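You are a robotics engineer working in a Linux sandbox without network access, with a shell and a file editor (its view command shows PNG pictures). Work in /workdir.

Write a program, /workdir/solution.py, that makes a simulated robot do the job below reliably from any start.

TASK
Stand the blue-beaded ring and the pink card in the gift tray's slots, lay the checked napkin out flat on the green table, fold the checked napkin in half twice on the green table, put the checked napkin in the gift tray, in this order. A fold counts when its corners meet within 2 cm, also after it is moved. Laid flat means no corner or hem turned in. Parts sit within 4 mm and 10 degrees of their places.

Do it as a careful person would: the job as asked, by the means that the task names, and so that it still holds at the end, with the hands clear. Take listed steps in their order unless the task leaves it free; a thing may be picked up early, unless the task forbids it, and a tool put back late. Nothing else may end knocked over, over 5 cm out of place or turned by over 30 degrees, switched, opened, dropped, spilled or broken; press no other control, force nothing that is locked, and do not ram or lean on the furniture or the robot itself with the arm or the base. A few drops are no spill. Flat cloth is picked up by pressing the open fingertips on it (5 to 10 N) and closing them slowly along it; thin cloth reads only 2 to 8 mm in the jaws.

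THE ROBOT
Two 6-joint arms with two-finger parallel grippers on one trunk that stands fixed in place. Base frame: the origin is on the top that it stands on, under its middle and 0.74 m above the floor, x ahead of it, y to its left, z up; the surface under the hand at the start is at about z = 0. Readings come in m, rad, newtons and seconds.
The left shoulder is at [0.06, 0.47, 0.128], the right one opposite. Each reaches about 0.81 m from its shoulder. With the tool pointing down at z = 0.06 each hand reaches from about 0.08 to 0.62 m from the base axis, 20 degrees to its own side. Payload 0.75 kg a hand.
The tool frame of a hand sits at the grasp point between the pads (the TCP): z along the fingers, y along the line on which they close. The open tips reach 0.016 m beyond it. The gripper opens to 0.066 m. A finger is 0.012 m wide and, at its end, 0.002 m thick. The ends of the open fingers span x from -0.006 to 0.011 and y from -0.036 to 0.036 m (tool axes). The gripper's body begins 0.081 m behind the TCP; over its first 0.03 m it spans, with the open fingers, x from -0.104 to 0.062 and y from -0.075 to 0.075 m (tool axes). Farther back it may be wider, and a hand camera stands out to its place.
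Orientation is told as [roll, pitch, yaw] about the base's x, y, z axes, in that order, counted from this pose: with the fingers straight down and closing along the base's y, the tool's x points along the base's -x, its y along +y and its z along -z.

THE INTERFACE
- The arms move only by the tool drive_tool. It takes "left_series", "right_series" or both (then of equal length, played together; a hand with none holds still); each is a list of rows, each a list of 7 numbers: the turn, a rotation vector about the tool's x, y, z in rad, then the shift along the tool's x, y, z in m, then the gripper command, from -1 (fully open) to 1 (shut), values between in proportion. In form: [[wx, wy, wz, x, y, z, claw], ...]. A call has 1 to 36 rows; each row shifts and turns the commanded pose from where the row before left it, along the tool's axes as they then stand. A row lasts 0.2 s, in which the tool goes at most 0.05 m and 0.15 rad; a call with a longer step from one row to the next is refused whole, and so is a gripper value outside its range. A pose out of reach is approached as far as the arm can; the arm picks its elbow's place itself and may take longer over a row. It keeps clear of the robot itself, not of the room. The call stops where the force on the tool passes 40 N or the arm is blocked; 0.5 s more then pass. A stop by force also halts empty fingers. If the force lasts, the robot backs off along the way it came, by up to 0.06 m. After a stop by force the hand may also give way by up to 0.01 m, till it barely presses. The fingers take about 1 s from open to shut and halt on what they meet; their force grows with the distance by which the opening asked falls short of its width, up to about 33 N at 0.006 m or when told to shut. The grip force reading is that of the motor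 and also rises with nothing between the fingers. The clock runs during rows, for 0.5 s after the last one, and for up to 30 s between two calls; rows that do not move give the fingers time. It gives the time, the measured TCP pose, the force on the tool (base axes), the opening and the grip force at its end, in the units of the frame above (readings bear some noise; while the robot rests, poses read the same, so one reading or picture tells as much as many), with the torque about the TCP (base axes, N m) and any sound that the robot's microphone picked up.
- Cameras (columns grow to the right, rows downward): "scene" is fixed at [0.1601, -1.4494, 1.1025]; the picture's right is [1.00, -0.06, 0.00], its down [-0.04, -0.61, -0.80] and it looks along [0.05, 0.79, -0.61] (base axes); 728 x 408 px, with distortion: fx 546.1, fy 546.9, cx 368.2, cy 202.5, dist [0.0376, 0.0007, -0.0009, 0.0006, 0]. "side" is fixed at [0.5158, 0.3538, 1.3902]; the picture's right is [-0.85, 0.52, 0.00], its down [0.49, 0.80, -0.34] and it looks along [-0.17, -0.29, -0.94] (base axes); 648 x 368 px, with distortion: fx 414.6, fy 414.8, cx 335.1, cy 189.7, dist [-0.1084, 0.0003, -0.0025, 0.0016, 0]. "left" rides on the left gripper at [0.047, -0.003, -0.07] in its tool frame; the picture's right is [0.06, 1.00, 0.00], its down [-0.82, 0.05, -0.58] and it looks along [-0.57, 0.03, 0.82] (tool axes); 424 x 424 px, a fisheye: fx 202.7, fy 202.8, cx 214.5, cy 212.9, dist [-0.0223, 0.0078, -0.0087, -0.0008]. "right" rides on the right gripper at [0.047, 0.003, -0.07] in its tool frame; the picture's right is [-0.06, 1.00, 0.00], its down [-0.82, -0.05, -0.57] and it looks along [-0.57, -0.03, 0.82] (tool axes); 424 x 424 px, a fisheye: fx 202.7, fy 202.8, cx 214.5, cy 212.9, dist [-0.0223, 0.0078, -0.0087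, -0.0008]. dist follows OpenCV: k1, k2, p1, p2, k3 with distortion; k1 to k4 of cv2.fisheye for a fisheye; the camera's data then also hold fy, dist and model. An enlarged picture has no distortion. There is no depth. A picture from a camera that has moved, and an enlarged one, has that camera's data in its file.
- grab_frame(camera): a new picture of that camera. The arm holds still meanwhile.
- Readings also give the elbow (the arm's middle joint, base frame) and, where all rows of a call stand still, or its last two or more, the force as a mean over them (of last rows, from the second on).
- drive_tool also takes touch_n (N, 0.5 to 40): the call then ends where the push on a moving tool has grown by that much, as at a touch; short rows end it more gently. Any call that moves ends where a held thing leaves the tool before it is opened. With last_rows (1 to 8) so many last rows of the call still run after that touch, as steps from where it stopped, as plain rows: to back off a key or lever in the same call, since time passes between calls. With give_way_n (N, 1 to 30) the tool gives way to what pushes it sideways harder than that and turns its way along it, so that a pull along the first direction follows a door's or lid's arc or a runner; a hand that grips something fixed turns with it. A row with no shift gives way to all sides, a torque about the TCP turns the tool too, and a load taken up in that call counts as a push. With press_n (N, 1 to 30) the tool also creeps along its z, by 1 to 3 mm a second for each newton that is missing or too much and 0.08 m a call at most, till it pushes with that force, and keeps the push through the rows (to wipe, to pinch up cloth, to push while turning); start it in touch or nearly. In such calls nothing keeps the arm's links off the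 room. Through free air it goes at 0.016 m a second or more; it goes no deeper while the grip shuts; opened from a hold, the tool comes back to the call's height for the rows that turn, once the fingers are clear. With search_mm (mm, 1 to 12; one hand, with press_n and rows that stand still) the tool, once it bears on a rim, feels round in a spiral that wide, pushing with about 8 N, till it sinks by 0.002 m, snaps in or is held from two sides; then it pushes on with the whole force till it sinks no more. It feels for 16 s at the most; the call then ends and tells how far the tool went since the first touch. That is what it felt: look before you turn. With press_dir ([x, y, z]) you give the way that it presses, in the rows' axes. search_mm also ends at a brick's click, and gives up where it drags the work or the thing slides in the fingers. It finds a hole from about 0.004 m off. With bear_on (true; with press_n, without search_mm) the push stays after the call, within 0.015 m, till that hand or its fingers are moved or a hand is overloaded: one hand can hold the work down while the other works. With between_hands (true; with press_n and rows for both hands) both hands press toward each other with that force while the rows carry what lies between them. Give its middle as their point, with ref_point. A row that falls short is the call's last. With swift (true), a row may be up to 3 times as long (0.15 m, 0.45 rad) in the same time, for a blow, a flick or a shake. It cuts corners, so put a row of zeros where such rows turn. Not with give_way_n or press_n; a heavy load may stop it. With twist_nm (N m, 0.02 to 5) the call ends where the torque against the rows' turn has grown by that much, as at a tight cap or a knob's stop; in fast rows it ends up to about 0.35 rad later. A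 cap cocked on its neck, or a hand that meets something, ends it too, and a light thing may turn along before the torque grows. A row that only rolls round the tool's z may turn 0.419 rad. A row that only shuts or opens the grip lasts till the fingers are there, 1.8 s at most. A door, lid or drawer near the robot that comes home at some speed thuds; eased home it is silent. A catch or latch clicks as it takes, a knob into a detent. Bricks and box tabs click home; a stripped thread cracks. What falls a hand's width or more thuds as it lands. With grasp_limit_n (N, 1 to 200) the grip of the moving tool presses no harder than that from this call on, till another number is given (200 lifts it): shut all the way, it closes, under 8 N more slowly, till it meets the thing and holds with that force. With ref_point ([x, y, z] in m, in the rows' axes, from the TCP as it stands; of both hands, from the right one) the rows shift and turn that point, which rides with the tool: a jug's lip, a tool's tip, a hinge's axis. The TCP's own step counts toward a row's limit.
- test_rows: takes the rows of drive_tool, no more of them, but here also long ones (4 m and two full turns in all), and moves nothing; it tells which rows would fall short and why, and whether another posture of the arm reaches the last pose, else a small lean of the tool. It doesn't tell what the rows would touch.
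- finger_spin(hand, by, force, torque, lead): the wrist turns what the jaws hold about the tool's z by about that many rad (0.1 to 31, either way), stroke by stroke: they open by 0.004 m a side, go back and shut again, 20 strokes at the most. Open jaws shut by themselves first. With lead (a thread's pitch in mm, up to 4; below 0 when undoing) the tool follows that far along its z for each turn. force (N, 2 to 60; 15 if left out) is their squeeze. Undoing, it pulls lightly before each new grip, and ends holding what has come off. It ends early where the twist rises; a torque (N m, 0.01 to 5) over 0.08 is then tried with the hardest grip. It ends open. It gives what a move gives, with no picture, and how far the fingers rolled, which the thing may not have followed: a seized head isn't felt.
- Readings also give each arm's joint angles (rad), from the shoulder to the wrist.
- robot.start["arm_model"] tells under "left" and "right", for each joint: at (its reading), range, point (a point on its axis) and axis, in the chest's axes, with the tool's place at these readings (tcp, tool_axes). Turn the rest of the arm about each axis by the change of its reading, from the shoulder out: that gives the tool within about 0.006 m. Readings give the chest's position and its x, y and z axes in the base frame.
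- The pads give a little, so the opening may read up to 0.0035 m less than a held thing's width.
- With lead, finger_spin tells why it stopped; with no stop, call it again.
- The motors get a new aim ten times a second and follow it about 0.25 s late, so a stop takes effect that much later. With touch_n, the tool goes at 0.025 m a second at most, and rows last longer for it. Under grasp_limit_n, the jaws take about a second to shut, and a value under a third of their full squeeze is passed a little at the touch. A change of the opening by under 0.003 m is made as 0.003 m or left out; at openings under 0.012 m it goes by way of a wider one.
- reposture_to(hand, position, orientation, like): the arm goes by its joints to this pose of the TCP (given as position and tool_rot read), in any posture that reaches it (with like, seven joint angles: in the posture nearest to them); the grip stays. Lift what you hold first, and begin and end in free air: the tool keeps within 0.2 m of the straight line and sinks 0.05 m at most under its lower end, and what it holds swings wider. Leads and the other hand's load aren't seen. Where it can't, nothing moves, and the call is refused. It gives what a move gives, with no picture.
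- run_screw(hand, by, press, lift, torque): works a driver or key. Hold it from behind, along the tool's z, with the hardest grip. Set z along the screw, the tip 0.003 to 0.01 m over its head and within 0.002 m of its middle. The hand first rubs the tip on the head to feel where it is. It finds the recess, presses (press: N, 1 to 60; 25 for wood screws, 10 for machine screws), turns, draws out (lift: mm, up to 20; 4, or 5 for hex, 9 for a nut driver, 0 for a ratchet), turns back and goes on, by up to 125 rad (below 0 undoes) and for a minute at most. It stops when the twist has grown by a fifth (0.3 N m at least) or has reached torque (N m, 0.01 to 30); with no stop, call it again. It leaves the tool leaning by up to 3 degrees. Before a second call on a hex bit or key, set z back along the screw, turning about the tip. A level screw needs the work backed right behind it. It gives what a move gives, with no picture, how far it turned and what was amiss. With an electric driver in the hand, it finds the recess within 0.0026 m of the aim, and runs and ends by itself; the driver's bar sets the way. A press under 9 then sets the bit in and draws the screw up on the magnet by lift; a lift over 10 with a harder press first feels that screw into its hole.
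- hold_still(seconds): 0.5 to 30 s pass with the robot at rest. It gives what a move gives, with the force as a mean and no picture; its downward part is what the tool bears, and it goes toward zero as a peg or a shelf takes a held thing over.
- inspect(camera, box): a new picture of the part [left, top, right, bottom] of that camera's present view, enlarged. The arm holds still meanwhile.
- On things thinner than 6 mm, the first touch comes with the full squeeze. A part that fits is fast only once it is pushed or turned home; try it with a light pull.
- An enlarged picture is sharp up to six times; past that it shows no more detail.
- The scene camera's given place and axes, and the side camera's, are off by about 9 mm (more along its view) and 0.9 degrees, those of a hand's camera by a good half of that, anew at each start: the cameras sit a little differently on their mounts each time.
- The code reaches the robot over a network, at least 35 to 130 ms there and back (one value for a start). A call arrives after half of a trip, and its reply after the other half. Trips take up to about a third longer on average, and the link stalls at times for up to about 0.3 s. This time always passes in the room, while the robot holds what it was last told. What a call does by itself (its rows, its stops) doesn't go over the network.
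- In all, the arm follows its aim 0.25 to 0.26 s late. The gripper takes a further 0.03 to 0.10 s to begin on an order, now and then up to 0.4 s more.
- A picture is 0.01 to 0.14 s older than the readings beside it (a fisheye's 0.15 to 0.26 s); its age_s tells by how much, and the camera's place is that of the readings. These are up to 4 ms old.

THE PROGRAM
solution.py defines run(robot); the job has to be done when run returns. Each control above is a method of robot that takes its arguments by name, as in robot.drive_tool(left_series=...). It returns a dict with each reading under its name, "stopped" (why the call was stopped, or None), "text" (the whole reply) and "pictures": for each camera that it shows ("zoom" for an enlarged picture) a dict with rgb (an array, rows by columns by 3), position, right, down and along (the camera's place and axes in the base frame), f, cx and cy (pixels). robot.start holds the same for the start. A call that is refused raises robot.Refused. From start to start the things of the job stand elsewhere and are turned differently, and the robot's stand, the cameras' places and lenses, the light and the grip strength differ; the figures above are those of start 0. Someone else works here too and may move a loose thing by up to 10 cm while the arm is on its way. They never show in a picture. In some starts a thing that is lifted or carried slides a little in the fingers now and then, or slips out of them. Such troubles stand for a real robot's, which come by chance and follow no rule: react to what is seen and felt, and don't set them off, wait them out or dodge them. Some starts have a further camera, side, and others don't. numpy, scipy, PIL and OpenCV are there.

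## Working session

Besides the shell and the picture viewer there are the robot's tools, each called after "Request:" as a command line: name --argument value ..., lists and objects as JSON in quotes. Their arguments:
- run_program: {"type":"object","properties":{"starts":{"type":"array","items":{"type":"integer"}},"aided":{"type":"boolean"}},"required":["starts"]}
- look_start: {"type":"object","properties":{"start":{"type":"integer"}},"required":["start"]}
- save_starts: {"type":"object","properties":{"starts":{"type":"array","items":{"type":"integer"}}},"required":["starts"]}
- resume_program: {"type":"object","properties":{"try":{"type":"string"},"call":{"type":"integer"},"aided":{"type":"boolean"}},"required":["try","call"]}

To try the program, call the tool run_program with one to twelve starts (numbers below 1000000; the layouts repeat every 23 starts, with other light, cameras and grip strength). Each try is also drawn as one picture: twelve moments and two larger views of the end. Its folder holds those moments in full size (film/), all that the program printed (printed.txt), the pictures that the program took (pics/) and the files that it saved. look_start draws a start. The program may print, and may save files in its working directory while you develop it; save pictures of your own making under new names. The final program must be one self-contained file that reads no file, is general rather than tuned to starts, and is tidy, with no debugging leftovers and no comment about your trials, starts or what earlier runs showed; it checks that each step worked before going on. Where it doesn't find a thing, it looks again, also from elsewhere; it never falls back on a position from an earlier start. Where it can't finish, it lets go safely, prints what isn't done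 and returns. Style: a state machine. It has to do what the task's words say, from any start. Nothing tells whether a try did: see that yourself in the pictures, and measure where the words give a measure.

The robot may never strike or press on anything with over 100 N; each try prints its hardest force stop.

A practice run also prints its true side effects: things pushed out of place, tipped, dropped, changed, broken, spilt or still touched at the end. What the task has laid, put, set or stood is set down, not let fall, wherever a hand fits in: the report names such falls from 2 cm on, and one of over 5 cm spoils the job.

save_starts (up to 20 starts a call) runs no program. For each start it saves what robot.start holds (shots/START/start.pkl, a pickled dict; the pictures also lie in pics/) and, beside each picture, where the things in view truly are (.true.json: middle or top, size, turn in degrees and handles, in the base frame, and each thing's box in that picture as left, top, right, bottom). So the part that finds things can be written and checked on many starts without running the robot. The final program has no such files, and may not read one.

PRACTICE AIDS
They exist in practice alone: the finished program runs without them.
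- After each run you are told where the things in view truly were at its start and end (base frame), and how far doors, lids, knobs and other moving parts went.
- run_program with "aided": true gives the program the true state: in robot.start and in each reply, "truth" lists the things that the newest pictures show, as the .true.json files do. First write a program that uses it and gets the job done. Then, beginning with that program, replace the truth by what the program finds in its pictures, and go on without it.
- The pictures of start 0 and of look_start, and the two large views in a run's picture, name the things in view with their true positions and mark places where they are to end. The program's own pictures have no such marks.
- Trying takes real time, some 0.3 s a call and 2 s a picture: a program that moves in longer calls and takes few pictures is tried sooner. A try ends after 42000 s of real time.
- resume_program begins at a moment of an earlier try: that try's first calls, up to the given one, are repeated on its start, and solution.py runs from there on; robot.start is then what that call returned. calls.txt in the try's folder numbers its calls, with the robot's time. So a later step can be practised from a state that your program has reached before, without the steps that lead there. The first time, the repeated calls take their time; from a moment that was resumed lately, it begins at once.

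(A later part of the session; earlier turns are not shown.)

```bash
cd /workdir && wc -l src/*.py dev/*.py && cat solution.py && ls runs | tail -15
```

```text
   136 src/a_head.py
   198 src/b_arm.py
   127 src/c_picture.py
   166 src/d_calib.py
   263 src/e_body.py
   186 src/f_map.py
   308 src/f_things.py
   600 src/g_cloth.py
   528 src/h_parts.py
   327 src/i_job.py
    83 dev/aided.py
    46 dev/base.py
    23 dev/build.py
    58 dev/cam.py
    45 dev/clasp.py
    10 dev/crop.py
    34 dev/dry.py
     5 dev/drylab.py
    61 dev/edgefit.py
    44 dev/exp.py
    36 dev/fake.py
    77 dev/fingerfit.py
    17 dev/fric.py
    33 dev/gates.py
    23 dev/gf2.py
    43 dev/glob_fit.py
    43 dev/harness.py
    70 dev/job.py
    25 dev/kin.py
    87 dev/lab.py
    41 dev/parts.py
    21 dev/sum.py
    20 dev/t_cal.py
    11 dev/t_col.py
    20 dev/t_col2.py
    13 dev/t_col3.py
    29 dev/t_dims.py
     6 dev/t_find.py
     9 dev/t_fing.py
    13 dev/t_fit.py
     8 dev/t_grain.py
    28 dev/t_lie2.py
    23 dev/t_lie_grasp.py
    21 dev/t_lying.py
     7 dev/t_map.py
    18 dev/t_near.py
    16 dev/t_pat.py
    10 dev/t_plan.py
    19 dev/t_reach.py
    22 dev/t_rect.py
     8 dev/t_view.py
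    17 dev/test_calib_offline.py
    21 dev/two.py
  4103 total
import sys; sys.path.insert(0,'/workdir/dev')
from lab import *
@guarded
def run(robot): fold_test(robot,'/workdir/runs/078_start61/c296.pkl',[dict(more=0.012,up=0.06,inw=0.018,deep=0.022),dict(more=0.012,up=0.06,inw=0.012,fw=0.018,deep=0.022,pin=0.03,side=0.028,diag=0.75,entry=0.075)],80)
077_start59
077_start60
077_start61
077_start62
077_start63
077_start64
077_start65
077_start66
077_start67
077_start68
077_start69
078_start61
079_start61
080_start61
081_start61
```

```bash
cd /workdir && cat src/i_job.py
```

```text
from h_parts import *

# ---------------------------------------------------------------------------- the job

BENCH_SIDE = np.array([0.19, 0.26, 0.0])        # round here the things are looked for first

# A state may be entered so often, a search in vain counting thrice. After a trouble in it, the job goes on in
# its fallback state.
State = namedtuple("State", "visits fallback")
STATES = {"survey": State(3, "survey"),
          "ring": State(14, "ring"),
          "card": State(10, "card"),
          "check_card": State(5, "check_card"),
          "stand_back": State(5, "stand_back"),
          "clear_table": State(4, "clear_table"),
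          "inspect_napkin": State(70, "inspect_napkin"),
          "flatten": State(45, "inspect_napkin"),
          "first_fold": State(10, "inspect_napkin"),
          "place_napkin": State(30, "inspect_napkin"),
          "second_fold": State(8, "inspect_napkin"),
          "stow_napkin": State(6, "inspect_napkin"),
          "block_back": State(5, "block_back")}
STEPS = ["stand the ring in its slot", "stand the card in its slot", "lay the napkin out flat",
         "fold the napkin twice", "put the napkin in the tray"]


class Job:
    """The job as a state machine. Each state is a method that does a step and returns the next state."""

    def __init__(self, robot):
        self.body = Body(robot)
        self.room, self.left, self.right = self.body.room, self.body.left, self.body.right
        self.visits = Counter()
        self.done = 0               # of the STEPS
        self.unsure = set()         # things to look for anew before they are handled
        self.tray = None            # its x, y and yaw
        self.napkin = BENCH         # where it was last seen or laid
        self.top = None             # its last view
        self.folds = 0              # begun since it last lay flat
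        self.facing = X             # the way that its open edge faces, or else its last fold
        self.used = []              # places of the last pinches
        self.ears = 0               # lays with this face up that left a corner tucked in

    def run(self, state="survey"):
        while state and self.visits[state] < STATES[state].visits:
            self.visits[state] += 1
            LOG('state', state)
            try:
                state = getattr(self, state)()
            except (Trouble, self.body.robot.Refused) as trouble:
                print(f"{state}: {trouble}")
                LOG('trouble', trouble)
                self.visits[state] += 2 * isinstance(trouble, Unseen)
                self.recover(trouble)
                state = STATES[state].fallback
        self.finish()

    # ------------------------------------------------------------------------ states

    def survey(self):
        """Calibrate the arms and their cameras on the table and the tray, and find the things."""
        body, room = self.body, self.room
        for arm in body.arms:
            body.synchronise(arm)
        pictures = survey(body, 0.02 * (self.visits["survey"] - 1))
        tray = guess_tray(pictures)
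        if tray is None:
            raise Trouble("the tray is not in view")
        table, tray, miss = calibrate(body.arms, pictures, tray)
        LOG('calibrated', table, tray, miss)
        if miss > 0.6:
            raise Trouble("the pictures don't agree")
        room.table = table
        self.note_tray(tray)
        body.greens = {arm: np.median([p.green for p in pictures if p.arm is arm], axis=0) for arm in body.arms}
        pictures = [picture for picture in pictures if picture.arm is self.left]
        for name in ("ring", "full stand", "block"):
            frame = spot(room, name, pictures, BENCH_SIDE, 0.5)
            if frame is None:
                find(body, name, BENCH_SIDE)
            else:
                note_place(room, name, frame)
        room.boxes.pop("napkin", None)
        heap = TopView(pictures, room, 0.02)
        centre, size, degrees = cv2.minAreaRect(heap.outline[:, :2].astype(np.float32))
        self.napkin = heap.middle
        room.boxes["napkin"] = Box(at_height(centre, 0), np.radians(degrees), size, 0.08)
        return "ring"

    def ring(self):
        """One move of the ring: onto its foot, to the right hand, or into its slot."""
        body, slot = self.body, self.slot("ring")
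        frame, places = self.locate("ring"), hand_over_places(self.room, "ring")
        if has_fallen(frame):
            arms = sorted(body.arms, key=lambda arm: norm(frame.p - arm.shoulder))
            if not any(bring(body, arm, "fallen ring", places) for arm in arms):
                raise Trouble("the fallen ring is out of reach")
            return "ring"
        slot = None if self.is_far(frame) else slot_in(body, self.right, "ring", slot)
        if slot is None:
            if not any(bring(body, self.left, name, places) for name in ("ring", "cornered ring")):
                raise Trouble("the ring is out of reach")
            return "ring"
        seen = measure(body, self.right, "ring", shifted(slot, SLOT_FLOOR * Z), LOOSE)
        if seen is None:
            raise Trouble("the ring is not in its slot")
        note_place(self.room, "ring", seen)
        if not is_seated(seen, slot):
            return "ring"
        self.done = 1
        return "card"

    def card(self):
        """One move of the card: in its stand to the right hand, or from there into its slot."""
        body, slot = self.body, self.slot("card")
        far = self.right.cargo is None and self.is_far(self.locate("card"))
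        if not far and slot_in(body, self.right, "card", slot):
            return "check_card"
        if not bring(body, self.left, "full stand", hand_over_places(self.room, "stand")):
            nudge_stand(body, self.left)
        return "card"

    def check_card(self):
        slot = self.slot("card")
        seen = card_in_slot(self.body, self.right, slot)
        if seen is None:
            raise Unseen("the card is not in its slot")
        if not is_seated(seen, slot):
            retake_card(self.body, self.right, seen)
            return "card"
        self.done = 2
        return "stand_back"

    def stand_back(self):
        return "clear_table" if self.put_back("stand") else "stand_back"

    def clear_table(self):
        """Move the ring's block aside if the napkin would sweep over it."""
        self.unsure.add("block")
        frame = self.locate("block")
        if box_distance(WORK, rectangle(frame.p, bearing(frame.R[:, 0]), BLOCK.size, 0.0)).min() < 0.005:
            if not any(bring(self.body, arm, "block", places_aside(self.room, frame)) for arm in self.body.arms):
                raise Trouble("the block is out of reach")
            return "clear_table"
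        del self.room.boxes["napkin"]
        return "inspect_napkin"

    def inspect_napkin(self):
        """See how the napkin lies, and go on from there."""
        top = self.top = see_napkin(self.body, self.napkin)
        self.napkin, quad = top.middle, top.quad()
        folds = folds_of(quad)
        LOG('napkin', top, folds)
        if self.folds == 2 and lies_in(top, self.room.boxes["bed"]):
            self.done = 5
            return "block_back"
        if folds is None or folds > self.folds or box_distance(WORK, top.outline).max() > 0.1:
            self.done = 2
            return "flatten"
        self.done = 3 + folds // 2
        if folds == 0:
            return "first_fold"
        near, far = top.across(self.facing)
        self.facing, (centre, facing) = unit(near - far), self.station()
        if norm((near + far)[:2] / 2 - centre[:2]) > 0.03 or self.facing @ facing < 0.985:
            return "place_napkin"
        return "second_fold" if folds == 1 else "stow_napkin"

    def flatten(self):
        """Spread the napkin by the likeliest hem; if it lies in a heap or shows none, trail it out by a corner.

        A corner that curls under tucks itself in at every lay, so then the napkin is turned over."""
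        body, top, used = self.body, self.top, self.used
        self.folds, self.ears = 0, self.ears + has_ear(top.quad())
        flip = self.ears > 1
        hems = [hem._replace(merit=hem.merit - 0.3 * sum(staleness(grip.p, used) for grip in hem.grips))
                for hem in (top.hems() if self.visits["flatten"] > 1 else [])]
        for hem in sorted(hems, key=lambda hem: -hem.merit)[:10]:
            lay = hem.merit > 0.45 and plan_spread(body, hem, top.middle, flip)
            if lay:
                LOG('hem', hem)
                LOG('flip', flip)
                self.used = used[-4:] + [grip.p for grip in hem.grips]
                spread(body, lay, hem)
                self.used, self.napkin = [arm.pose.p for arm in body.arms], BENCH
                self.ears *= not flip
                return "inspect_napkin"
        poses, path = plan_trail(body, top, used)
        LOG('trail', poses)
        self.used = used[-4:] + [pose.p for pose in poses.values()]
        pinch(body, poses)
        self.napkin = BENCH
        body.follow(path, step=0.033, free=False, skip=["bed"])
        release(body, list(poses))
        self.used, self.ears = [], 0
        return "inspect_napkin"

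    def first_fold(self):
        self.folds = 0
        fold_first(self.body, self.top.quad().corners)
        self.folds, self.facing, self.napkin = 1, X, BENCH
        return "inspect_napkin"

    def place_napkin(self):
        """Slide the folded napkin round to where it is handy for its next step."""
        middle, (centre, facing) = np.mean(self.top.across(self.facing), axis=0), self.station()
        turn, along = wrap(bearing(facing) - bearing(self.facing)), np.cross(Z, self.facing)
        turn /= np.ceil(abs(turn) / 1.65)
        if self.folds == 1:
            along *= np.sign(along @ (Y + X))
            grips = {arm: Grip(middle + 0.11 * arm.side * along, bearing(along)) for arm in self.body.arms}
        else:
            grips = {self.right: Grip(middle, bearing(along))}
        slide(self.body, grips, centre, turn, TOUCH + 0.003 * self.folds)
        self.facing, self.napkin = rot(0.8 * turn * Z) @ self.facing, centre
        return "inspect_napkin"

    def second_fold(self):
        fold_second(self.body, self.top.quad().corners, self.facing)
        self.folds, self.facing = 2, np.cross(self.facing, Z)
        self.napkin = self.napkin - 0.085 * self.facing
        return "inspect_napkin"

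    def stow_napkin(self):
        self.note_tray(find_tray(self.body, self.tray))
        bed = self.room.boxes["bed"]
        stow(self.body, self.top.across(self.facing)[0], self.facing, bed)
        self.napkin = bed.centre
        return "inspect_napkin"

    def block_back(self):
        return None if self.put_back("block") else "block_back"

    # ------------------------------------------------------------------------ helpers of the states

    def note_tray(self, tray):
        self.tray = tray
        self.room.boxes.update({name: in_tray(tray, box) for name, box in TRAY_PARTS.items()})

    def slot(self, name):
        if "tray" in self.unsure:
            self.note_tray(find_tray(self.body, self.tray))
            self.unsure.remove("tray")
        return frame_of(in_tray(self.tray, SLOTTED[name]))

    def locate(self, name):
        """A thing's frame; after a trouble it is looked for anew."""
        place = ITEMS[name].place
        if place in self.unsure:
            find(self.body, name, self.room.frames[place].p)
            self.unsure.remove(place)
        return self.room.frames[place]

    def is_far(self, frame):
        """Whether a thing is better brought nearer than taken by the right hand where it stands."""
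        return norm((frame.p - self.right.shoulder)[:2]) > 0.6

    def is_home(self, name):
        home = self.room.homes.get(name)
        off = home and compose(inverse(home), self.room.frames[name])
        return home is None or (norm(off.p) < 0.043 and off.R[0, 0] > 0.94)

    def put_back(self, name):
        """Stand a block where it was first grasped, or as near as a hand gets; tells whether it is seen there."""
        if not self.is_home(name):
            self.locate(name)
            goals = places_near(self.room.homes[name])
            arm = next((arm for arm in self.body.arms if bring(self.body, arm, name, goals)), None)
            seen = arm and measure(self.body, arm, name, self.room.frames[name])
            if not seen:
                raise Trouble(f"the {name} is not back in its place")
            note_place(self.room, name, seen)
        return self.is_home(name)

    def station(self):
        """Where the folded napkin is to lie for its next step, and the way that it is to face."""
        bed = self.room.boxes["bed"]
        toward = heading(bed.yaw - np.pi / 2)
        return (BENCH + [0.035, -0.05, 0], heading(-1.48)) if self.folds == 1 else (bed.centre - 0.3 * toward, toward)

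    def attempt(self, action, *arguments):
        """Do something that may fail without further harm; tells whether it worked."""
        try:
            action(*arguments)
            return True
        except (Trouble, self.body.robot.Refused) as trouble:
            LOG('trouble', trouble)
            print(f"while letting go: {trouble}")
            return False

    def recover(self, trouble, keep_card=True):
        """Set down what the hands hold, and raise them. A card is kept, as it can't be picked off the table."""
        body = self.body
        self.unsure |= {"ring", "stand", "block"} | ({"tray"} if "slot" in str(trouble) else set())
        for arm in body.arms:
            if not isinstance(trouble, (Stopped, NoWay)):
                arm.push = np.zeros(3)
            if arm.cargo and (isinstance(trouble, Lost) or arm.gap < arm.cargo.grasp.width - 0.006):
                name, arm.cargo, frame = arm.cargo.name, None, compose(arm.pose, arm.cargo.held)
                if name != "card":
                    note_place(self.room, name, level(frame, 0.0))
            if arm.cargo and not (keep_card and arm.cargo.name == "card"):
                self.attempt(carry, body, arm, hand_over_places(self.room, arm.cargo.name))
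                self.attempt(put_down, body, arm)
        holders = [arm for arm in body.arms if holds_cloth(arm)]
        for arm in body.arms:
            if arm.cargo is None and arm not in holders and arm.pose.p[2] < 0.1:
                self.attempt(body.grip, {arm: max(arm.width, DEEP_BITE)})
                self.attempt(withdraw, body, [arm])
        if holders:
            self.napkin = at_height(holders[0].pose.p, 0)
            self.attempt(lower_cloth, body, holders)
            self.attempt(release, body, holders)

    def finish(self):
        """Let go, put back what was moved aside, clear the hands and tell what is not done."""
        if self.done < len(STEPS):
            self.recover(Trouble("giving up"), keep_card=False)
            for name in ("stand", "block") if self.done > 1 else ():
                self.attempt(self.put_back, name)
        self.attempt(self.body.travel, {arm: arm.parked for arm in self.body.arms})
        left = STEPS[self.done:] + [f"put the {name} back" for name in ("stand", "block") if not self.is_home(name)]
        print("Not done: " + "; ".join(left) + "." if left else "All done.")


def run(robot):
    Job(robot).run()
```

```bash
cd /workdir && cat src/g_cloth.py
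```

```text
from f_map import *

# ---------------------------------------------------------------------------- handling the napkin

HOVER = 0.08
TOUCH = 0.005               # height of fingertips that just touch the cloth
DEEP_BITE = 0.048           # the jaws' opening for a pinch through all layers
FOLD_BITE = 0.054           # and for one in which a finger pushes an edge up against the other one
BENCH = np.array([0.34, 0.0, 0.0])                      # where both hands work with ease
WORK = Box(np.array([0.38, 0.01, 0.0]), 0.0, (0.52, 0.42), 1.0)     # what the napkin sweeps over
TWO_LAYERS = 0.0017         # shut jaws read more than this when they hold two layers
SCOOP = 0.95                # lean of the fingers when one of them slips under a hem
V = {}  # dev

# For the flat, the halved and the quartered napkin: the ranges of its long and its short sides, how far its outline
# may stray from them, and how far it may stay from their corners.
OUTLINES = [([(0.33, 0.36), (0.33, 0.36)], 0.007, 0.008),
            ([(0.33, 0.354), (0.16, 0.18)], 0.0055, 0.014),
            ([(0.16, 0.184), (0.155, 0.184)], 0.005, 0.015)]


def overview(body, centre):
    """Look at the table round a point, with each hand that gets near enough."""
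    postures, lookers = {arm: arm.parked for arm in body.arms}, []
    for arm in body.arms:
        poses, costs = [], []
        for out, aside, z in itertools.product((0, 0.05, 0.1, 0.17, 0.25, 0.35), (0.14, 0.2), (0.3, 0.34)):
            near = at_height(centre, z) + arm.side * aside * Y
            tip = near + out * unit(at_height(arm.shoulder - near, 0))
            aim = at_height(centre, 0) + arm.side * 0.05 * Y - tip
            poses.append(Pose(tip, attitude(bearing(tip - arm.shoulder), np.arctan2(norm(aim[:2]), z), bearing(aim))))
            costs.append(2 * norm(aim[:2]))
        for choice in body.ranked(arm, poses, costs):
            if body.clearance({**postures, arm: choice.q}) > 0.02:
                postures[arm] = choice.q
                lookers.append(arm)
                break
    body.travel(postures, widths=dict.fromkeys(body.arms, OPEN))
    return [body.look(arm) for arm in lookers]


def see_napkin(body, near):
    """The napkin from above. It is looked for round a point first, and then all over the table."""
    for place in (near, BENCH, BENCH + 0.33 * Y, BENCH - 0.33 * Y, BENCH - 0.25 * X):
        try:
            top = TopView(overview(body, place), body.room)
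        except Unseen:
            continue
        return top if norm(top.middle - place) < 0.12 else TopView(overview(body, top.middle), body.room)
    raise Trouble("the napkin is nowhere to be seen")


def level_choices(body, arm, tip, yaws, costs):
    """Poses at a point that have both fingertips level, easiest first."""
    out = tip - arm.shoulder
    ways = [(Pose(tip, attitude(yaw, lean)), cost) for yaw, cost in zip(yaws, costs)
            for lean in np.arange(-0.75, 0.76, 0.15) if lean * np.cos(yaw - bearing(out)) > -0.2 or norm(out[:2]) < 0.45]
    return body.ranked(arm, *zip(*ways), skip=["bed"])


def pinch_choices(body, arm, grip, askew=(0, 0.25, -0.25)):
    turns, width = np.tile(askew, 2), arm.width
    arm.width = DEEP_BITE
    choices = level_choices(body, arm, at_height(grip.p, TOUCH),
                            grip.across + np.repeat([0.5, -0.5], len(askew)) * np.pi + turns, 1.5 * np.abs(turns))
    arm.width = width
    return choices


def compatible(body, choices):
    """A choice for each of one or two hands, such that the arms keep apart; with their cost, easiest first."""
    balls = {arm: [arm.balls(choice.q) for choice in choices[arm]] for arm in choices}
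    sets = []
    for picks in itertools.product(*(zip(choices[arm], balls[arm]) for arm in choices)):
        chosen, hulls = zip(*picks)
        gap = gap_between(*hulls) - 0.012 if len(hulls) > 1 else 1.0
        if gap > 0:
            sets.append((sum(choice.cost for choice in chosen) + np.exp(-gap / 0.02), dict(zip(choices, chosen))))
    return sorted(sets, key=lambda option: option[0])


def hovering(arm, pose, height=HOVER):
    above = shifted(pose, height * Z)
    return above if arm.solve(above) is not None else arm.upright(above.p, yaw_of(pose.R))


def holds_cloth(arm):
    return arm.cargo is None and arm.width < 0.001 and arm.gap > 0.0007


def approach(body, poses, bite):
    """Take the hands to above these poses, any other hand out of the way."""
    postures = {arm: arm.solve(hovering(arm, poses[arm])) if arm in poses else arm.parked for arm in body.arms}
    body.travel(postures, widths=dict.fromkeys(poses, bite))


def press(body, poses, force):
    """Lower the open fingertips onto the cloth at these poses."""
    body.move({arm: shifted(pose, 0.01 * Z) for arm, pose in poses.items()}, step=0.025, rest=1, skip=["bed"])
    body.move(poses, step=0.008, rest=1, free=False, skip=["bed"])
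    body.bear_down(list(poses), force)
    LOG('press', poses)


def lift(body, arms, by=0.018):
    """Raise the shut jaws a little, and make sure that they hold the cloth."""
    for arm in arms:
        arm.push = np.zeros(3)
    body.move({arm: hovering(arm, arm.aim, by) for arm in arms}, step=0.004, free=False, skip=["bed", "arms"])
    LOG('lifted', arms)
    if not all(map(holds_cloth, arms)):
        raise Trouble("a pinch came up empty")


def take(body, poses, bite, ways=None):
    """Pinch the cloth at these poses; with ways, only the finger that lies toward its hand's way moves."""
    starts = {arm: shifted(pose, bite / 2 * ways[arm]) for arm, pose in poses.items()} if ways else poses
    approach(body, starts, bite)
    press(body, starts, 4)
    if ways:
        work_jaws(body, ways, 0.0)
    else:
        body.grip(dict.fromkeys(poses, 0.0), pace=0.006)
    LOG('shut', poses)


def pinch(body, poses, bite=BITE, ways=None):
    take(body, poses, bite, ways)
    lift(body, list(poses))


def work_jaws(body, ways, width):
    """Open or shut the jaws, slowly; of each hand only the finger that lies toward its way moves."""
    count = max(1, int(max(abs(width - arm.width) for arm in ways) / 0.007))
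    widths = {arm: np.linspace(arm.width, width, count + 1)[1:] for arm in ways}
    paths = {arm: [shifted(arm.aim, way * (w - arm.width) / 2) for w in widths[arm]] for arm, way in ways.items()}
    plans = body.plan(paths, {arm: arm.goal for arm in ways}, skip=["bed"])
    body.play({arm: list(zip(plans[arm], widths[arm])) for arm in ways}, free=False)


def withdraw(body, arms, width=None):
    """Raise the hands off the cloth: straight up, or else back along their fingers or toward their shoulders."""
    for arm in arms:
        arm.push = np.zeros(3)
    for clear in (hovering, lambda arm, pose: backed(pose, HOVER),
                  lambda arm, pose: shifted(pose, HOVER * Z + 0.04 * unit(arm.shoulder - pose.p)),
                  lambda arm, pose: arm.upright(pose.p + HOVER * Z, yaw_of(pose.R), 0.4)):
        try:
            return body.follow({arm: [shifted(arm.aim, 0.015 * Z), clear(arm, shifted(arm.aim, 0.005 * Z))] for arm in arms},
                               step=0.025, skip=["bed"], widths=width and dict.fromkeys(arms, width))
        except NoWay:
            continue
    raise NoWay("the hands can't be raised")


def release(body, arms):
    body.grip(dict.fromkeys(arms, DEEP_BITE), pace=0.008)
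    withdraw(body, arms)


def lean_of(pose):
    """The lean that attitude() takes to give a pose with level fingertips."""
    return np.arctan2(pose.R[:, 2] @ heading(yaw_of(pose.R)), -pose.R[2, 2])


def slide(body, grips, goal, turn, height=TOUCH, widen=0.0):
    """Press the open fingertips on the cloth, and slide it along the table till their middle is at a goal.

    On the way the hands turn round their middle, and move apart by a share of their distance."""
    middle = np.mean([grip.p for grip in grips.values()], axis=0)

    def tip(arm, t):
        return at_height(middle + t * (goal - middle) + (1 + t * widen) * rot(t * turn * Z) @ (grips[arm].p - middle), height)

    for _, firsts in compatible(body, {arm: pinch_choices(body, arm, grip)[:12] for arm, grip in grips.items()})[:16]:
        yaws = {arm: yaw_of(first.pose.R) for arm, first in firsts.items()}
        for _, lasts in compatible(body, {arm: level_choices(body, arm, tip(arm, 1), [yaws[arm] + turn], [0.0]) for arm in grips})[:2]:
            paths = {arm: [Pose(tip(arm, t), attitude(yaws[arm] + t * turn, (1 - t) * lean_of(firsts[arm].pose) + t * lean_of(last.pose)))
                           for t in np.linspace(0, 1, 7)] for arm, last in lasts.items()}
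            try:
                body.plan(paths, {arm: first.q for arm, first in firsts.items()}, skip=["arms"] * (len(grips) == 1))
            except NoWay:
                continue
            starts = {arm: path[0] for arm, path in paths.items()}
            approach(body, starts, DEEP_BITE if len(grips) > 1 else OPEN)
            press(body, starts, 4)
            body.follow({arm: [shifted(pose, (arm.aim.p[2] - height) * Z) for pose in path[1:]] for arm, path in paths.items()},
                        step=0.012, free=False)
            LOG('slid')
            return withdraw(body, list(grips))
    raise NoWay("the hands can't slide the napkin there")


def lower_cloth(body, arms):
    """Bring hands that hold the cloth down to the table: straight down, or else toward the bench."""
    for other in set(body.arms) - set(arms):
        body.travel({other: other.parked})
    offset = at_height(BENCH - np.mean([arm.pose.p for arm in arms], axis=0), 0)
    for share in (0.0, 0.5, 1.0):
        try:
            return body.move({arm: arm.upright(at_height(arm.pose.p + share * offset, 0.015), yaw_of(arm.pose.R), 0.3)
                              for arm in arms}, step=0.025, free=False, skip=["bed"])
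        except NoWay:
            continue


def carried(ways, least=0.0, spacing=0.08):
    """Upright poses along equally long lists of points and yaws, one list for each arm."""
    paths = {arm: [] for arm in ways}
    for k in range(len(next(iter(ways.values()))) - 1):
        count = int(max(norm(way[k + 1][0] - way[k][0]) for way in ways.values()) / spacing) + 1
        for arm, way in ways.items():
            (a, u), (b, v) = way[k:k + 2]
            paths[arm] += [arm.upright(a + (b - a) * t, u + (v - u) * t, least) for t in np.arange(1, count + 1) / count]
    return paths


def staleness(point, used):
    """How near a point is to places where pinches led nowhere."""
    return sum(np.exp(-(norm((point - other)[:2]) / 0.035) ** 2) for other in used)


def trail_lines(body, arm):
    """Where the far corner of a trailed napkin may come to lie, and the way it is trailed; best first."""
    x, y, angle = np.array(list(itertools.product(np.arange(0.2, 0.56, 0.03), np.arange(-0.12, 0.13, 0.03),
                                                  np.arange(0, 2 * np.pi, 0.15)))).T
    tails, alongs = np.c_[x, y, 0 * x], np.c_[np.cos(angle), np.sin(angle), 0 * x]
    covered = (tails[:, None] + np.array([0, 0.13, 0.13, 0.28, 0.28, 0.45])[:, None] * alongs[:, None]
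               + np.array([0, 0.11, -0.11, 0.07, -0.07, 0])[:, None] * np.cross(Z, alongs)[:, None])
    cost = (20 * np.maximum(0.035 - body.room.distance(covered).min(1), 0)
            + 8 * np.maximum(norm((covered[:, -1] - arm.shoulder)[:, :2]) - 0.58, 0)
            + 8 * np.maximum(norm((tails - arm.shoulder)[:, :2]) - 0.55, 0)
            + 8 * np.maximum(0.15 - covered[..., 0].min(1), 0) + 4 * norm(tails + 0.08 * alongs - [0.31, 0, 0]))
    return [(tails[i], alongs[i]) for i in np.argsort(cost)[:3]]


def plan_trail(body, top, used):
    """A pinch, and a path that lifts the napkin by it and trails it out across the table."""
    lines = {arm: trail_lines(body, arm) for arm in body.arms}
    for corner in sorted(top.corners(), key=lambda corner: 0.15 * staleness(corner.p - 0.04 * corner.outward, used)
                         - norm(corner.p - top.middle) - 0.1 * corner.true):
        grips = (Grip(corner.p - bite * corner.outward, bearing(corner.outward) + turn)
                 for bite in np.arange(0.03, 0.09, 0.004) for turn in (np.pi / 2, 0))
        grip = next(filter(top.has_room, grips), None)
        for arm in sorted(body.arms, key=lambda arm: norm(corner.p - arm.shoulder) - 0.2 * arm.side) if grip else ():
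            for choice, (tail, along) in itertools.product(pinch_choices(body, arm, grip)[:6], lines[arm]):
                yaw = yaw_of(choice.pose.R)
                last = yaw + wrap(bearing(along) - bearing(corner.outward))
                over = at_height((grip.p + top.middle) / 2, 0.2)
                way = [(at_height(grip.p, 0.03), yaw), (over, yaw), (at_height(top.middle, 0.47), (3 * yaw + last) / 4),
                       (at_height(tail - 0.03 * along, 0.49), last), (at_height(tail + 0.03 * along, 0.4), last),
                       (at_height(tail + 0.4 * along, 0.03), last), (at_height(tail + 0.43 * along, TOUCH + 0.003), last)]
                path = carried({arm: way})
                try:
                    body.plan(path, {arm: choice.q}, 0.08, skip=["arms", "bed"])
                    return {arm: choice.pose}, path
                except NoWay:
                    continue
    raise Trouble("no corner of the napkin is within reach")


class Lay:
    """Lifts the napkin by two points and lays it down behind the hands, which come down by a run toward the point edge.

    So much cloth as hang is below them, and is dragged from its first touch on. In a neat lay they end with
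    their fingertips level."""

    def __init__(self, body, choices, middle, turn, edge, hang, run, neat=True):
        self.body, self.edge, self.ahead, self.neat = body, edge, unit(run), neat
        self.poses = {arm: choice.pose for arm, choice in choices.items()}
        left, right = (self.poses[arm].p for arm in body.arms)
        self.span, angle, start = norm(left - right), bearing(left - right), (left + right) / 2
        self.yaws = {arm: yaw_of(pose.R) - angle for arm, pose in self.poses.items()}
        self.square, high = angle + turn, 1.25 * hang + 0.025
        aloft = at_height(edge - 0.5 * run, high)
        self.up = [(start + 0.02 * Z, angle), (at_height((start + middle) / 2, 0.5 * hang), angle),
                   (at_height((middle + aloft) / 2, high - 0.05), angle + turn / 2), (aloft, self.square)]
        self.down = self.up[-1:] + [(at_height(edge - share * run, z), self.square) for share, z in (
            (0.88, high), (0.96, high - 0.01), (0.99, high - 0.025), (1.0, hang + 0.035), (0.985, hang + 0.029),
            (0.95, hang + 0.023), (0.89, hang + 0.013), (0.65, 0.9 * hang), (0.42, 0.68 * hang), (0.2, 0.025 + 0.27 * hang))]
        plans = body.plan(self.abreast(self.up, self.span), {arm: choice.q for arm, choice in choices.items()}, 0.033)
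        self.descent(self.span, {arm: plan[-1] for arm, plan in plans.items()})

    def abreast(self, stops, span):
        """Paths of both hands, a span apart, through a list of their middle and the bearing from right to left."""
< truncated lines 286-316 >
...    if span - self.apart() > 0.008:
                return self.apart()
        return self.span + slack

    def run(self, slack=0.002):
        body = self.body
        body.follow(self.abreast(self.up, self.span), step=0.033, rest=1)
        taut = self.draw_taut(slack)
        LOG('taut', self.span, taut, self)
        for span in (taut, (taut + self.span) / 2, self.span):
            try:
                body.run(self.descent(span, {arm: arm.goal for arm in body.arms}), rest=1, free=False)
                LOG('laid')
                return
            except NoWay:
                continue
        raise NoWay("the hands can't lay the napkin down there")


def first_lay(options):
    """The cheapest of several lays, given by cost and arguments, that the arms can carry out; or None."""
    for _, arguments in sorted(options, key=lambda option: option[0])[:14]:
        try:
            return Lay(*arguments)
        except NoWay:
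            continue
    return None


def plan_spread(body, hem, middle, flip):
    """A lay by a hem, with either hand at either of its ends; or None. With flip, the napkin's other face comes up."""
    options, neat = [], hem.lengthwise and norm(hem.grips[0].p - hem.grips[1].p) > 0.24 and not flip
    grips = [grip._replace(p=grip.p + hem.lengthwise * BITE / 2 * heading(grip.across)) for grip in hem.grips]
    for ends in (grips, grips[::-1]):
        turn = wrap(np.pi / 2 - bearing(ends[0].p - ends[1].p))
        ahead = (1 if flip else -1) * np.sign(X @ rot(turn * Z) @ hem.inward) * X
        if abs(turn) < 2.1:
            pairs = compatible(body, {arm: pinch_choices(body, arm, grip, [0] if neat else (0, 0.25, -0.25))[:14]
                                      for arm, grip in zip(body.arms, ends)})
            way = (0.35 * X + 0.145 * ahead, 0.28 + 0.02 * ahead[0], 0.41 * ahead, neat)
            options += [(cost + 0.3 * abs(turn) - ahead[0], (body, choices, middle, turn, *way)) for cost, choices in pairs[:7]]
    return first_lay(options)


def outward(poses):
    """For each of two hands, the way along its jaws that leads from the other one."""
    middle = np.mean([pose.p for pose in poses.values()], axis=0)
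    return {arm: pose.R[:, 1] * np.sign(pose.R[:, 1] @ (pose.p - middle)) for arm, pose in poses.items()}


def spread(body, lay, hem):
    """Lift the napkin by a hem, draw it taut and lay it out.

    After a neat lay, the outer fingers smooth the pinched corners out as the jaws open."""
    pinch(body, lay.poses, BITE, hem.lengthwise and outward(lay.poses))
    lay.run(max(SIDE + 0.008 - hem.length, 0.004) if hem.lengthwise and lay.span > 0.24 else 1.1 * SIDE - lay.span)
    if not lay.neat:
        return release(body, body.arms)
    body.bear_down(body.arms, 4)
    work_jaws(body, outward({arm: arm.aim for arm in body.arms}), BITE)
    LOG('cloth', 'opened')
    body.move({arm: shifted(arm.aim, 0.02 * lay.ahead) for arm in body.arms}, step=0.008, free=False)
    withdraw(body, body.arms)


def fold_grips(corners, along, inset):
    """Grips at the middles of those two sides of the napkin that run about along a direction."""
    k = np.argmax(np.abs(unit(np.roll(corners, -1, 0) - corners)[:2] @ along))
    a, b, c, d = np.roll(corners, -k, 0)
    first, second = (a + b) / 2, (c + d) / 2
    inward = unit(second - first)
    return [Grip(first + inset * inward, bearing(b - a)), Grip(second - inset * inward, bearing(c - d))]


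def lay_fold(body, lay, stroke):
    """Lift the pinched napkin so that it hangs in halves, and lay it down so.

    The rear fingers stay put as the jaws open, and then stroke the fold over."""
    lay.run()
    body.settle({arm: shifted(arm.aim, 0.003 * Z) for arm in body.arms}, 0.0015, 1)
    work_jaws(body, dict.fromkeys(body.arms, -X), 0.03)
    LOG('cloth', 'opened')
    body.move({arm: shifted(arm.aim, -stroke * X) for arm in body.arms}, step=0.008, free=False)
    LOG('stroked')
    withdraw(body, body.arms)


def fold_first(body, corners):
    """Fold the flat napkin by the middles of two sides; its open edge comes to face away from the robot."""
    options, grips = [], fold_grips(corners + 0.002 * X, X, 0.013)
    for ends in (grips, grips[::-1]):
        turn = wrap(np.pi / 2 - bearing(ends[0].p - ends[1].p), np.pi)
        pairs = compatible(body, {arm: pinch_choices(body, arm, grip, [0])[:14] for arm, grip in zip(body.arms, ends)})
        options += [(cost + 5 * x, (body, choices, corners.mean(0), turn, x * X, 0.146, -0.27 * X))
                    for cost, choices in pairs[:3] for x in (0.24, 0.27)]
    lay = first_lay(options)
    if lay is None:
        raise NoWay("the napkin can't be folded where it lies")
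    pinch(body, lay.poses, DEEP_BITE)
    lay_fold(body, lay, 0.03)


def rolled(way, roll, skew, sense):
    """Tool axes whose jaws close in the upright plane of a way; the fingers lean along it by roll, to its right by skew."""
    return rot(-roll * np.cross(Z, way)) @ rot(-skew * way) @ attitude(bearing(way) + sense * np.pi / 2)


class Page:
    """One end of the halved napkin, to be turned over onto the other one.

    The left hand pinches the spine's corner and raises it. The right hand puts a finger under the hem, sweeps
    it to the open corner and clasps both layers there. A hand's place tells how far it is from its corner along
    the way, toward the other corner, and up."""

    PIN, RAISED = (0.038, 0.013, TOUCH), (0.066, 0.031, 0.06)                   # places of the left hand
    SWEEP = [(0.002, 0.01, 0.047), (0.002, 0.085, 0.007), (0.034, 0.085, 0.007), (0.022, 0.035, 0.007)]     # of the lower finger
    # Places of both hands in the turn, each with the rolls that it may have.
    TURN = [((0.078, 0.018, 0.07, (0, 0.2)), (0.065, 0.03, 0.07, (0.5, 0.3, 0.7))),
            ((0.115, 0.013, 0.1, (0, 0.2)), (0.11, 0.03, 0.11, (0, 0.2, 0.4))),
            ((0.17, 0.013, 0.125, (0, 0.2)), (0.17, 0.03, 0.14, (0, 0.2))),
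            ((0.235, 0.013, 0.1, (0, 0.2)), (0.243, 0.03, 0.112, (0, 0.2))),
            ((0.28, 0.013, 0.052, (0, 0.2)), (0.293, 0.03, 0.06, (0, -0.1, 0.1, 0.2))),
            ((0.299, 0.013, 0.013, (0, 0.1, 0.2)), (0.311, 0.03, 0.017, (-0.2, -0.1, 0, 0.1)))]

    def __init__(self, body, corners, facing):
        self.body, self.way, (left, right) = body, np.cross(Z, facing), body.arms
        self.ends = {arm: [corners[np.argmax(corners @ (end * self.way - arm.side * facing))] for end in (-1, 1)]
                     for arm in body.arms}
        left.width, right.width = 0.0, OPEN
        askew = np.repeat(np.arange(0, 0.8, 0.15), 2)
        entries = [self.scooping(rolled(rot(turn * Z) @ self.way, SCOOP, 0, sense), self.SWEEP[2])
                   for turn, sense in zip(askew, itertools.cycle((1, -1)))]
        for _, first in compatible(body, {left: self.choices(left, (*self.RAISED, [0]), left.goal),
                                          right: body.ranked(right, entries, askew)})[:V.get('tries', 10)]:
            self.pin = Pose(self.point(left, self.PIN), first[left].pose.R)
            self.raised, self.sweep = first[left].pose, [self.scooping(first[right].pose.R, place) for place in self.SWEEP]
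            try:
                body.plan({left: [shifted(self.pin, -FOLD_BITE / 2 * self.way)]}, {left: first[left].q}, skip=["arms"])
                swept = body.plan({right: self.sweep}, {right: first[right].q}, skip=["arms"])[right][-1]
                self.turn = self.onward({left: first[left].q, right: swept})
                LOG('page', _, [[(round(float(np.arcsin(p.R[:, 2] @ self.way)), 1), round(float(p.R[:, 2] @ facing), 1)) for p in [first[a].pose] + self.turn[a]] for a in body.arms])
                return
            except NoWay:
                continue
        raise NoWay("the napkin can't be folded where it lies")

    def point(self, arm, place):
        (corner, goal), (along, inset, z) = self.ends[arm], place
        way, inward = unit(goal - corner), unit(self.ends[self.body.other(arm)][0] - corner)
        return at_height((corner if along < SIDE / 2 else goal - SIDE * way) + along * way + inset * inward, z)

    def scooping(self, R, place):
        """The right hand's pose that has its lower fingertip at a place."""
        return Pose(self.point(self.body.right, place) + OPEN / 2 * R[:, 1] * np.sign(R[2, 1]), R)

    def choices(self, arm, stop, before):
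        """Poses of a hand at a stop, the easiest ones from the joint angles before."""
        *place, rolls = stop
        poses = [Pose(self.point(arm, place), rolled(self.way, roll, arm.side * skew, sense))
                 for roll in rolls for skew in np.arange(0, 0.8, 0.15) for sense in (1, -1)]
        choices = [choice._replace(cost=choice.cost + 0.3 * norm(choice.q - before))
                   for choice in self.body.ranked(arm, poses, np.repeat(0.3 * np.arange(len(rolls)), 12))]
        return sorted(choices, key=lambda choice: choice.cost)[:10]

    def onward(self, postures):
        """The hands' poses in the turn, from these joint angles on; at the end there is room for a stroke ahead."""
        body, paths = self.body, {arm: [] for arm in postures}
        for stops in self.TURN:
            ahead = 0.03 * self.way * (stops is self.TURN[-1])
            for _, choices in compatible(body, {arm: self.choices(arm, stop, postures[arm])
                                                for arm, stop in zip(body.arms, stops)})[:20]:
                try:
                    plans = body.plan({arm: [choice.pose, shifted(choice.pose, ahead)] for arm, choice in choices.items()}, postures)
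                    break
                except NoWay:
                    continue
            else:
                raise NoWay("the hands can't turn the napkin over")
            postures = {arm: plan[-1] for arm, plan in plans.items()}
            for arm, choice in choices.items():
                paths[arm].append(choice.pose)
        return paths

    def clasp(self):
        """Take both corners; tells whether the right hand has both layers."""
        body, (left, right), last = self.body, self.body.arms, self.sweep[-1]
        take(body, {left: self.pin}, FOLD_BITE, {left: -self.way})
        left.push = np.zeros(3)
        body.move({left: self.raised}, step=0.008, free=False)
        LOG('cloth', 'pinched')
        if not holds_cloth(left):
            raise Trouble("a pinch came up empty")
        body.travel({right: right.solve(self.sweep[0])}, widths={right: OPEN})
        body.move({right: self.sweep[1]}, step=0.015, rest=1)
        LOG('cloth', 'arched')
        body.follow({right: self.sweep[2:]}, step=0.01, rest=1, free=False)
        LOG('cloth', 'swept')
        body.play({right: [(right.solve(shifted(last, -0.005 * t * self.way), right.goal), (1 - t) * OPEN)
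                           for t in np.r_[1:8, 7, 7] / 7]}, free=False)
        LOG('cloth', 'clasped')
        return right.gap > TWO_LAYERS

    def put_back(self):
        """Let go of both corners where they were."""
        body, (left, right) = self.body, self.body.arms
        body.grip({right: OPEN}, pace=0.01)
        body.follow({right: [self.scooping(self.sweep[0].R, (-0.01, 0.035, 0.009)), self.sweep[0]]}, step=0.012, free=False)
        body.travel({right: right.parked})
        body.move({left: shifted(self.pin, 0.002 * Z)}, step=0.01, free=False)
        work_jaws(body, {left: -self.way}, FOLD_BITE)
        withdraw(body, [left])

    def turn_over(self):
        """The rear fingers stay put as the jaws open, and then stroke the hem over."""
        body = self.body
        body.follow(self.turn, step=0.015, rest=1, free=False)
        LOG('cloth', 'turned')
        work_jaws(body, {arm: arm.aim.R[:, 1] * np.sign(arm.aim.R[:, 1] @ self.way) for arm in body.arms}, 0.03)
        LOG('cloth', 'opened')
        body.move({arm: shifted(arm.aim, 0.015 * self.way) for arm in body.arms}, step=0.008, free=False)
        LOG('cloth', 'stroked')
        withdraw(body, body.arms)


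def fold_second(body, corners, facing):
    """Fold the halved napkin, whose open edge faces a way."""
    page = Page(body, corners, facing)
    if not page.clasp():
        page.put_back()
        raise Trouble("the clasp of the hem missed a layer")
    page.turn_over()


def folds_of(quad):
    """How often the napkin is folded in half, to judge by its outline; None if that fits no neat fold."""
    pairs = sorted((quad.sides[::2], quad.sides[1::2]), key=lambda pair: -pair.sum())
    for folds, (ranges, strays, cuts) in enumerate(OUTLINES):
        if quad.strays < strays and quad.cuts.max() < cuts and all(
                low < pair.min() and pair.max() < high for pair, (low, high) in zip(pairs, ranges)):
            return folds
    return None


def has_ear(quad):
    """Whether the napkin lies open but for a tucked corner."""
    return folds_of(quad._replace(cuts=quad.cuts / 5)) == 0 and folds_of(quad) is None


def lies_in(top, bed):
    """Whether the folded napkin lies within the tray's bed, no larger than it was."""
    size = cv2.minAreaRect(top.outline[:, :2].astype(np.float32))[1]
    return box_distance(bed._replace(top=1.0), top.outline).max() < -0.002 and 0.11 < min(size) and max(size) < 0.19


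def stow(body, fold, out, bed):
    """Take the folded napkin by the middle of its last fold, which faces out, and draw it over the tray's rim.

    One finger keeps all layers pinned while the other one pushes the fold up against it, and later lets it down."""
    arm, forward = body.right, heading(bed.yaw - np.pi / 2)
    inset, bite = 0.04, FOLD_BITE
    for choice in pinch_choices(body, arm, Grip(fold + (bite / 2 - inset) * out, bearing(out)), [0])[:6]:
        yaw = yaw_of(choice.pose.R)
        last, held = yaw + wrap(bearing(forward) - bearing(out)), fold - inset * out
        rest = Pose(at_height(bed.centre + (0.085 - inset) * forward, 0.018), attitude(last))
        way = [(at_height(held, 0.03), yaw), (at_height(held + 0.04 * out, 0.06), yaw)] + [
            (at_height(bed.centre + along * forward, z), last) for along, z in ((-0.08, 0.06), (-0.02, 0.05))]
        path = {arm: carried({arm: way})[arm] + [shifted(rest, 0.008 * Z), rest]}
        try:
            body.plan(path, {arm: choice.q}, 0.08, skip=["arms", "bed"])
        except NoWay:
            continue
        tilt = rot(0.08 * np.cross(Z, out))
        start = {arm: Pose(choice.pose.p + 0.003 * Z, tilt @ choice.pose.R)}
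        approach(body, start, bite)
        press(body, start, 6)
        work_jaws(body, {arm: out}, 0.0)
        LOG('shut', start)
        LOG('cloth', 'taken')
        lift(body, [arm])
        body.follow(path, step=0.02, free=False, skip=["bed"])
        LOG('cloth', 'drawn')
        body.bear_down([arm], 3)
        work_jaws(body, {arm: forward}, bite)
        return withdraw(body, [arm])
    raise NoWay("the folded napkin can't be brought to the tray from there")
```

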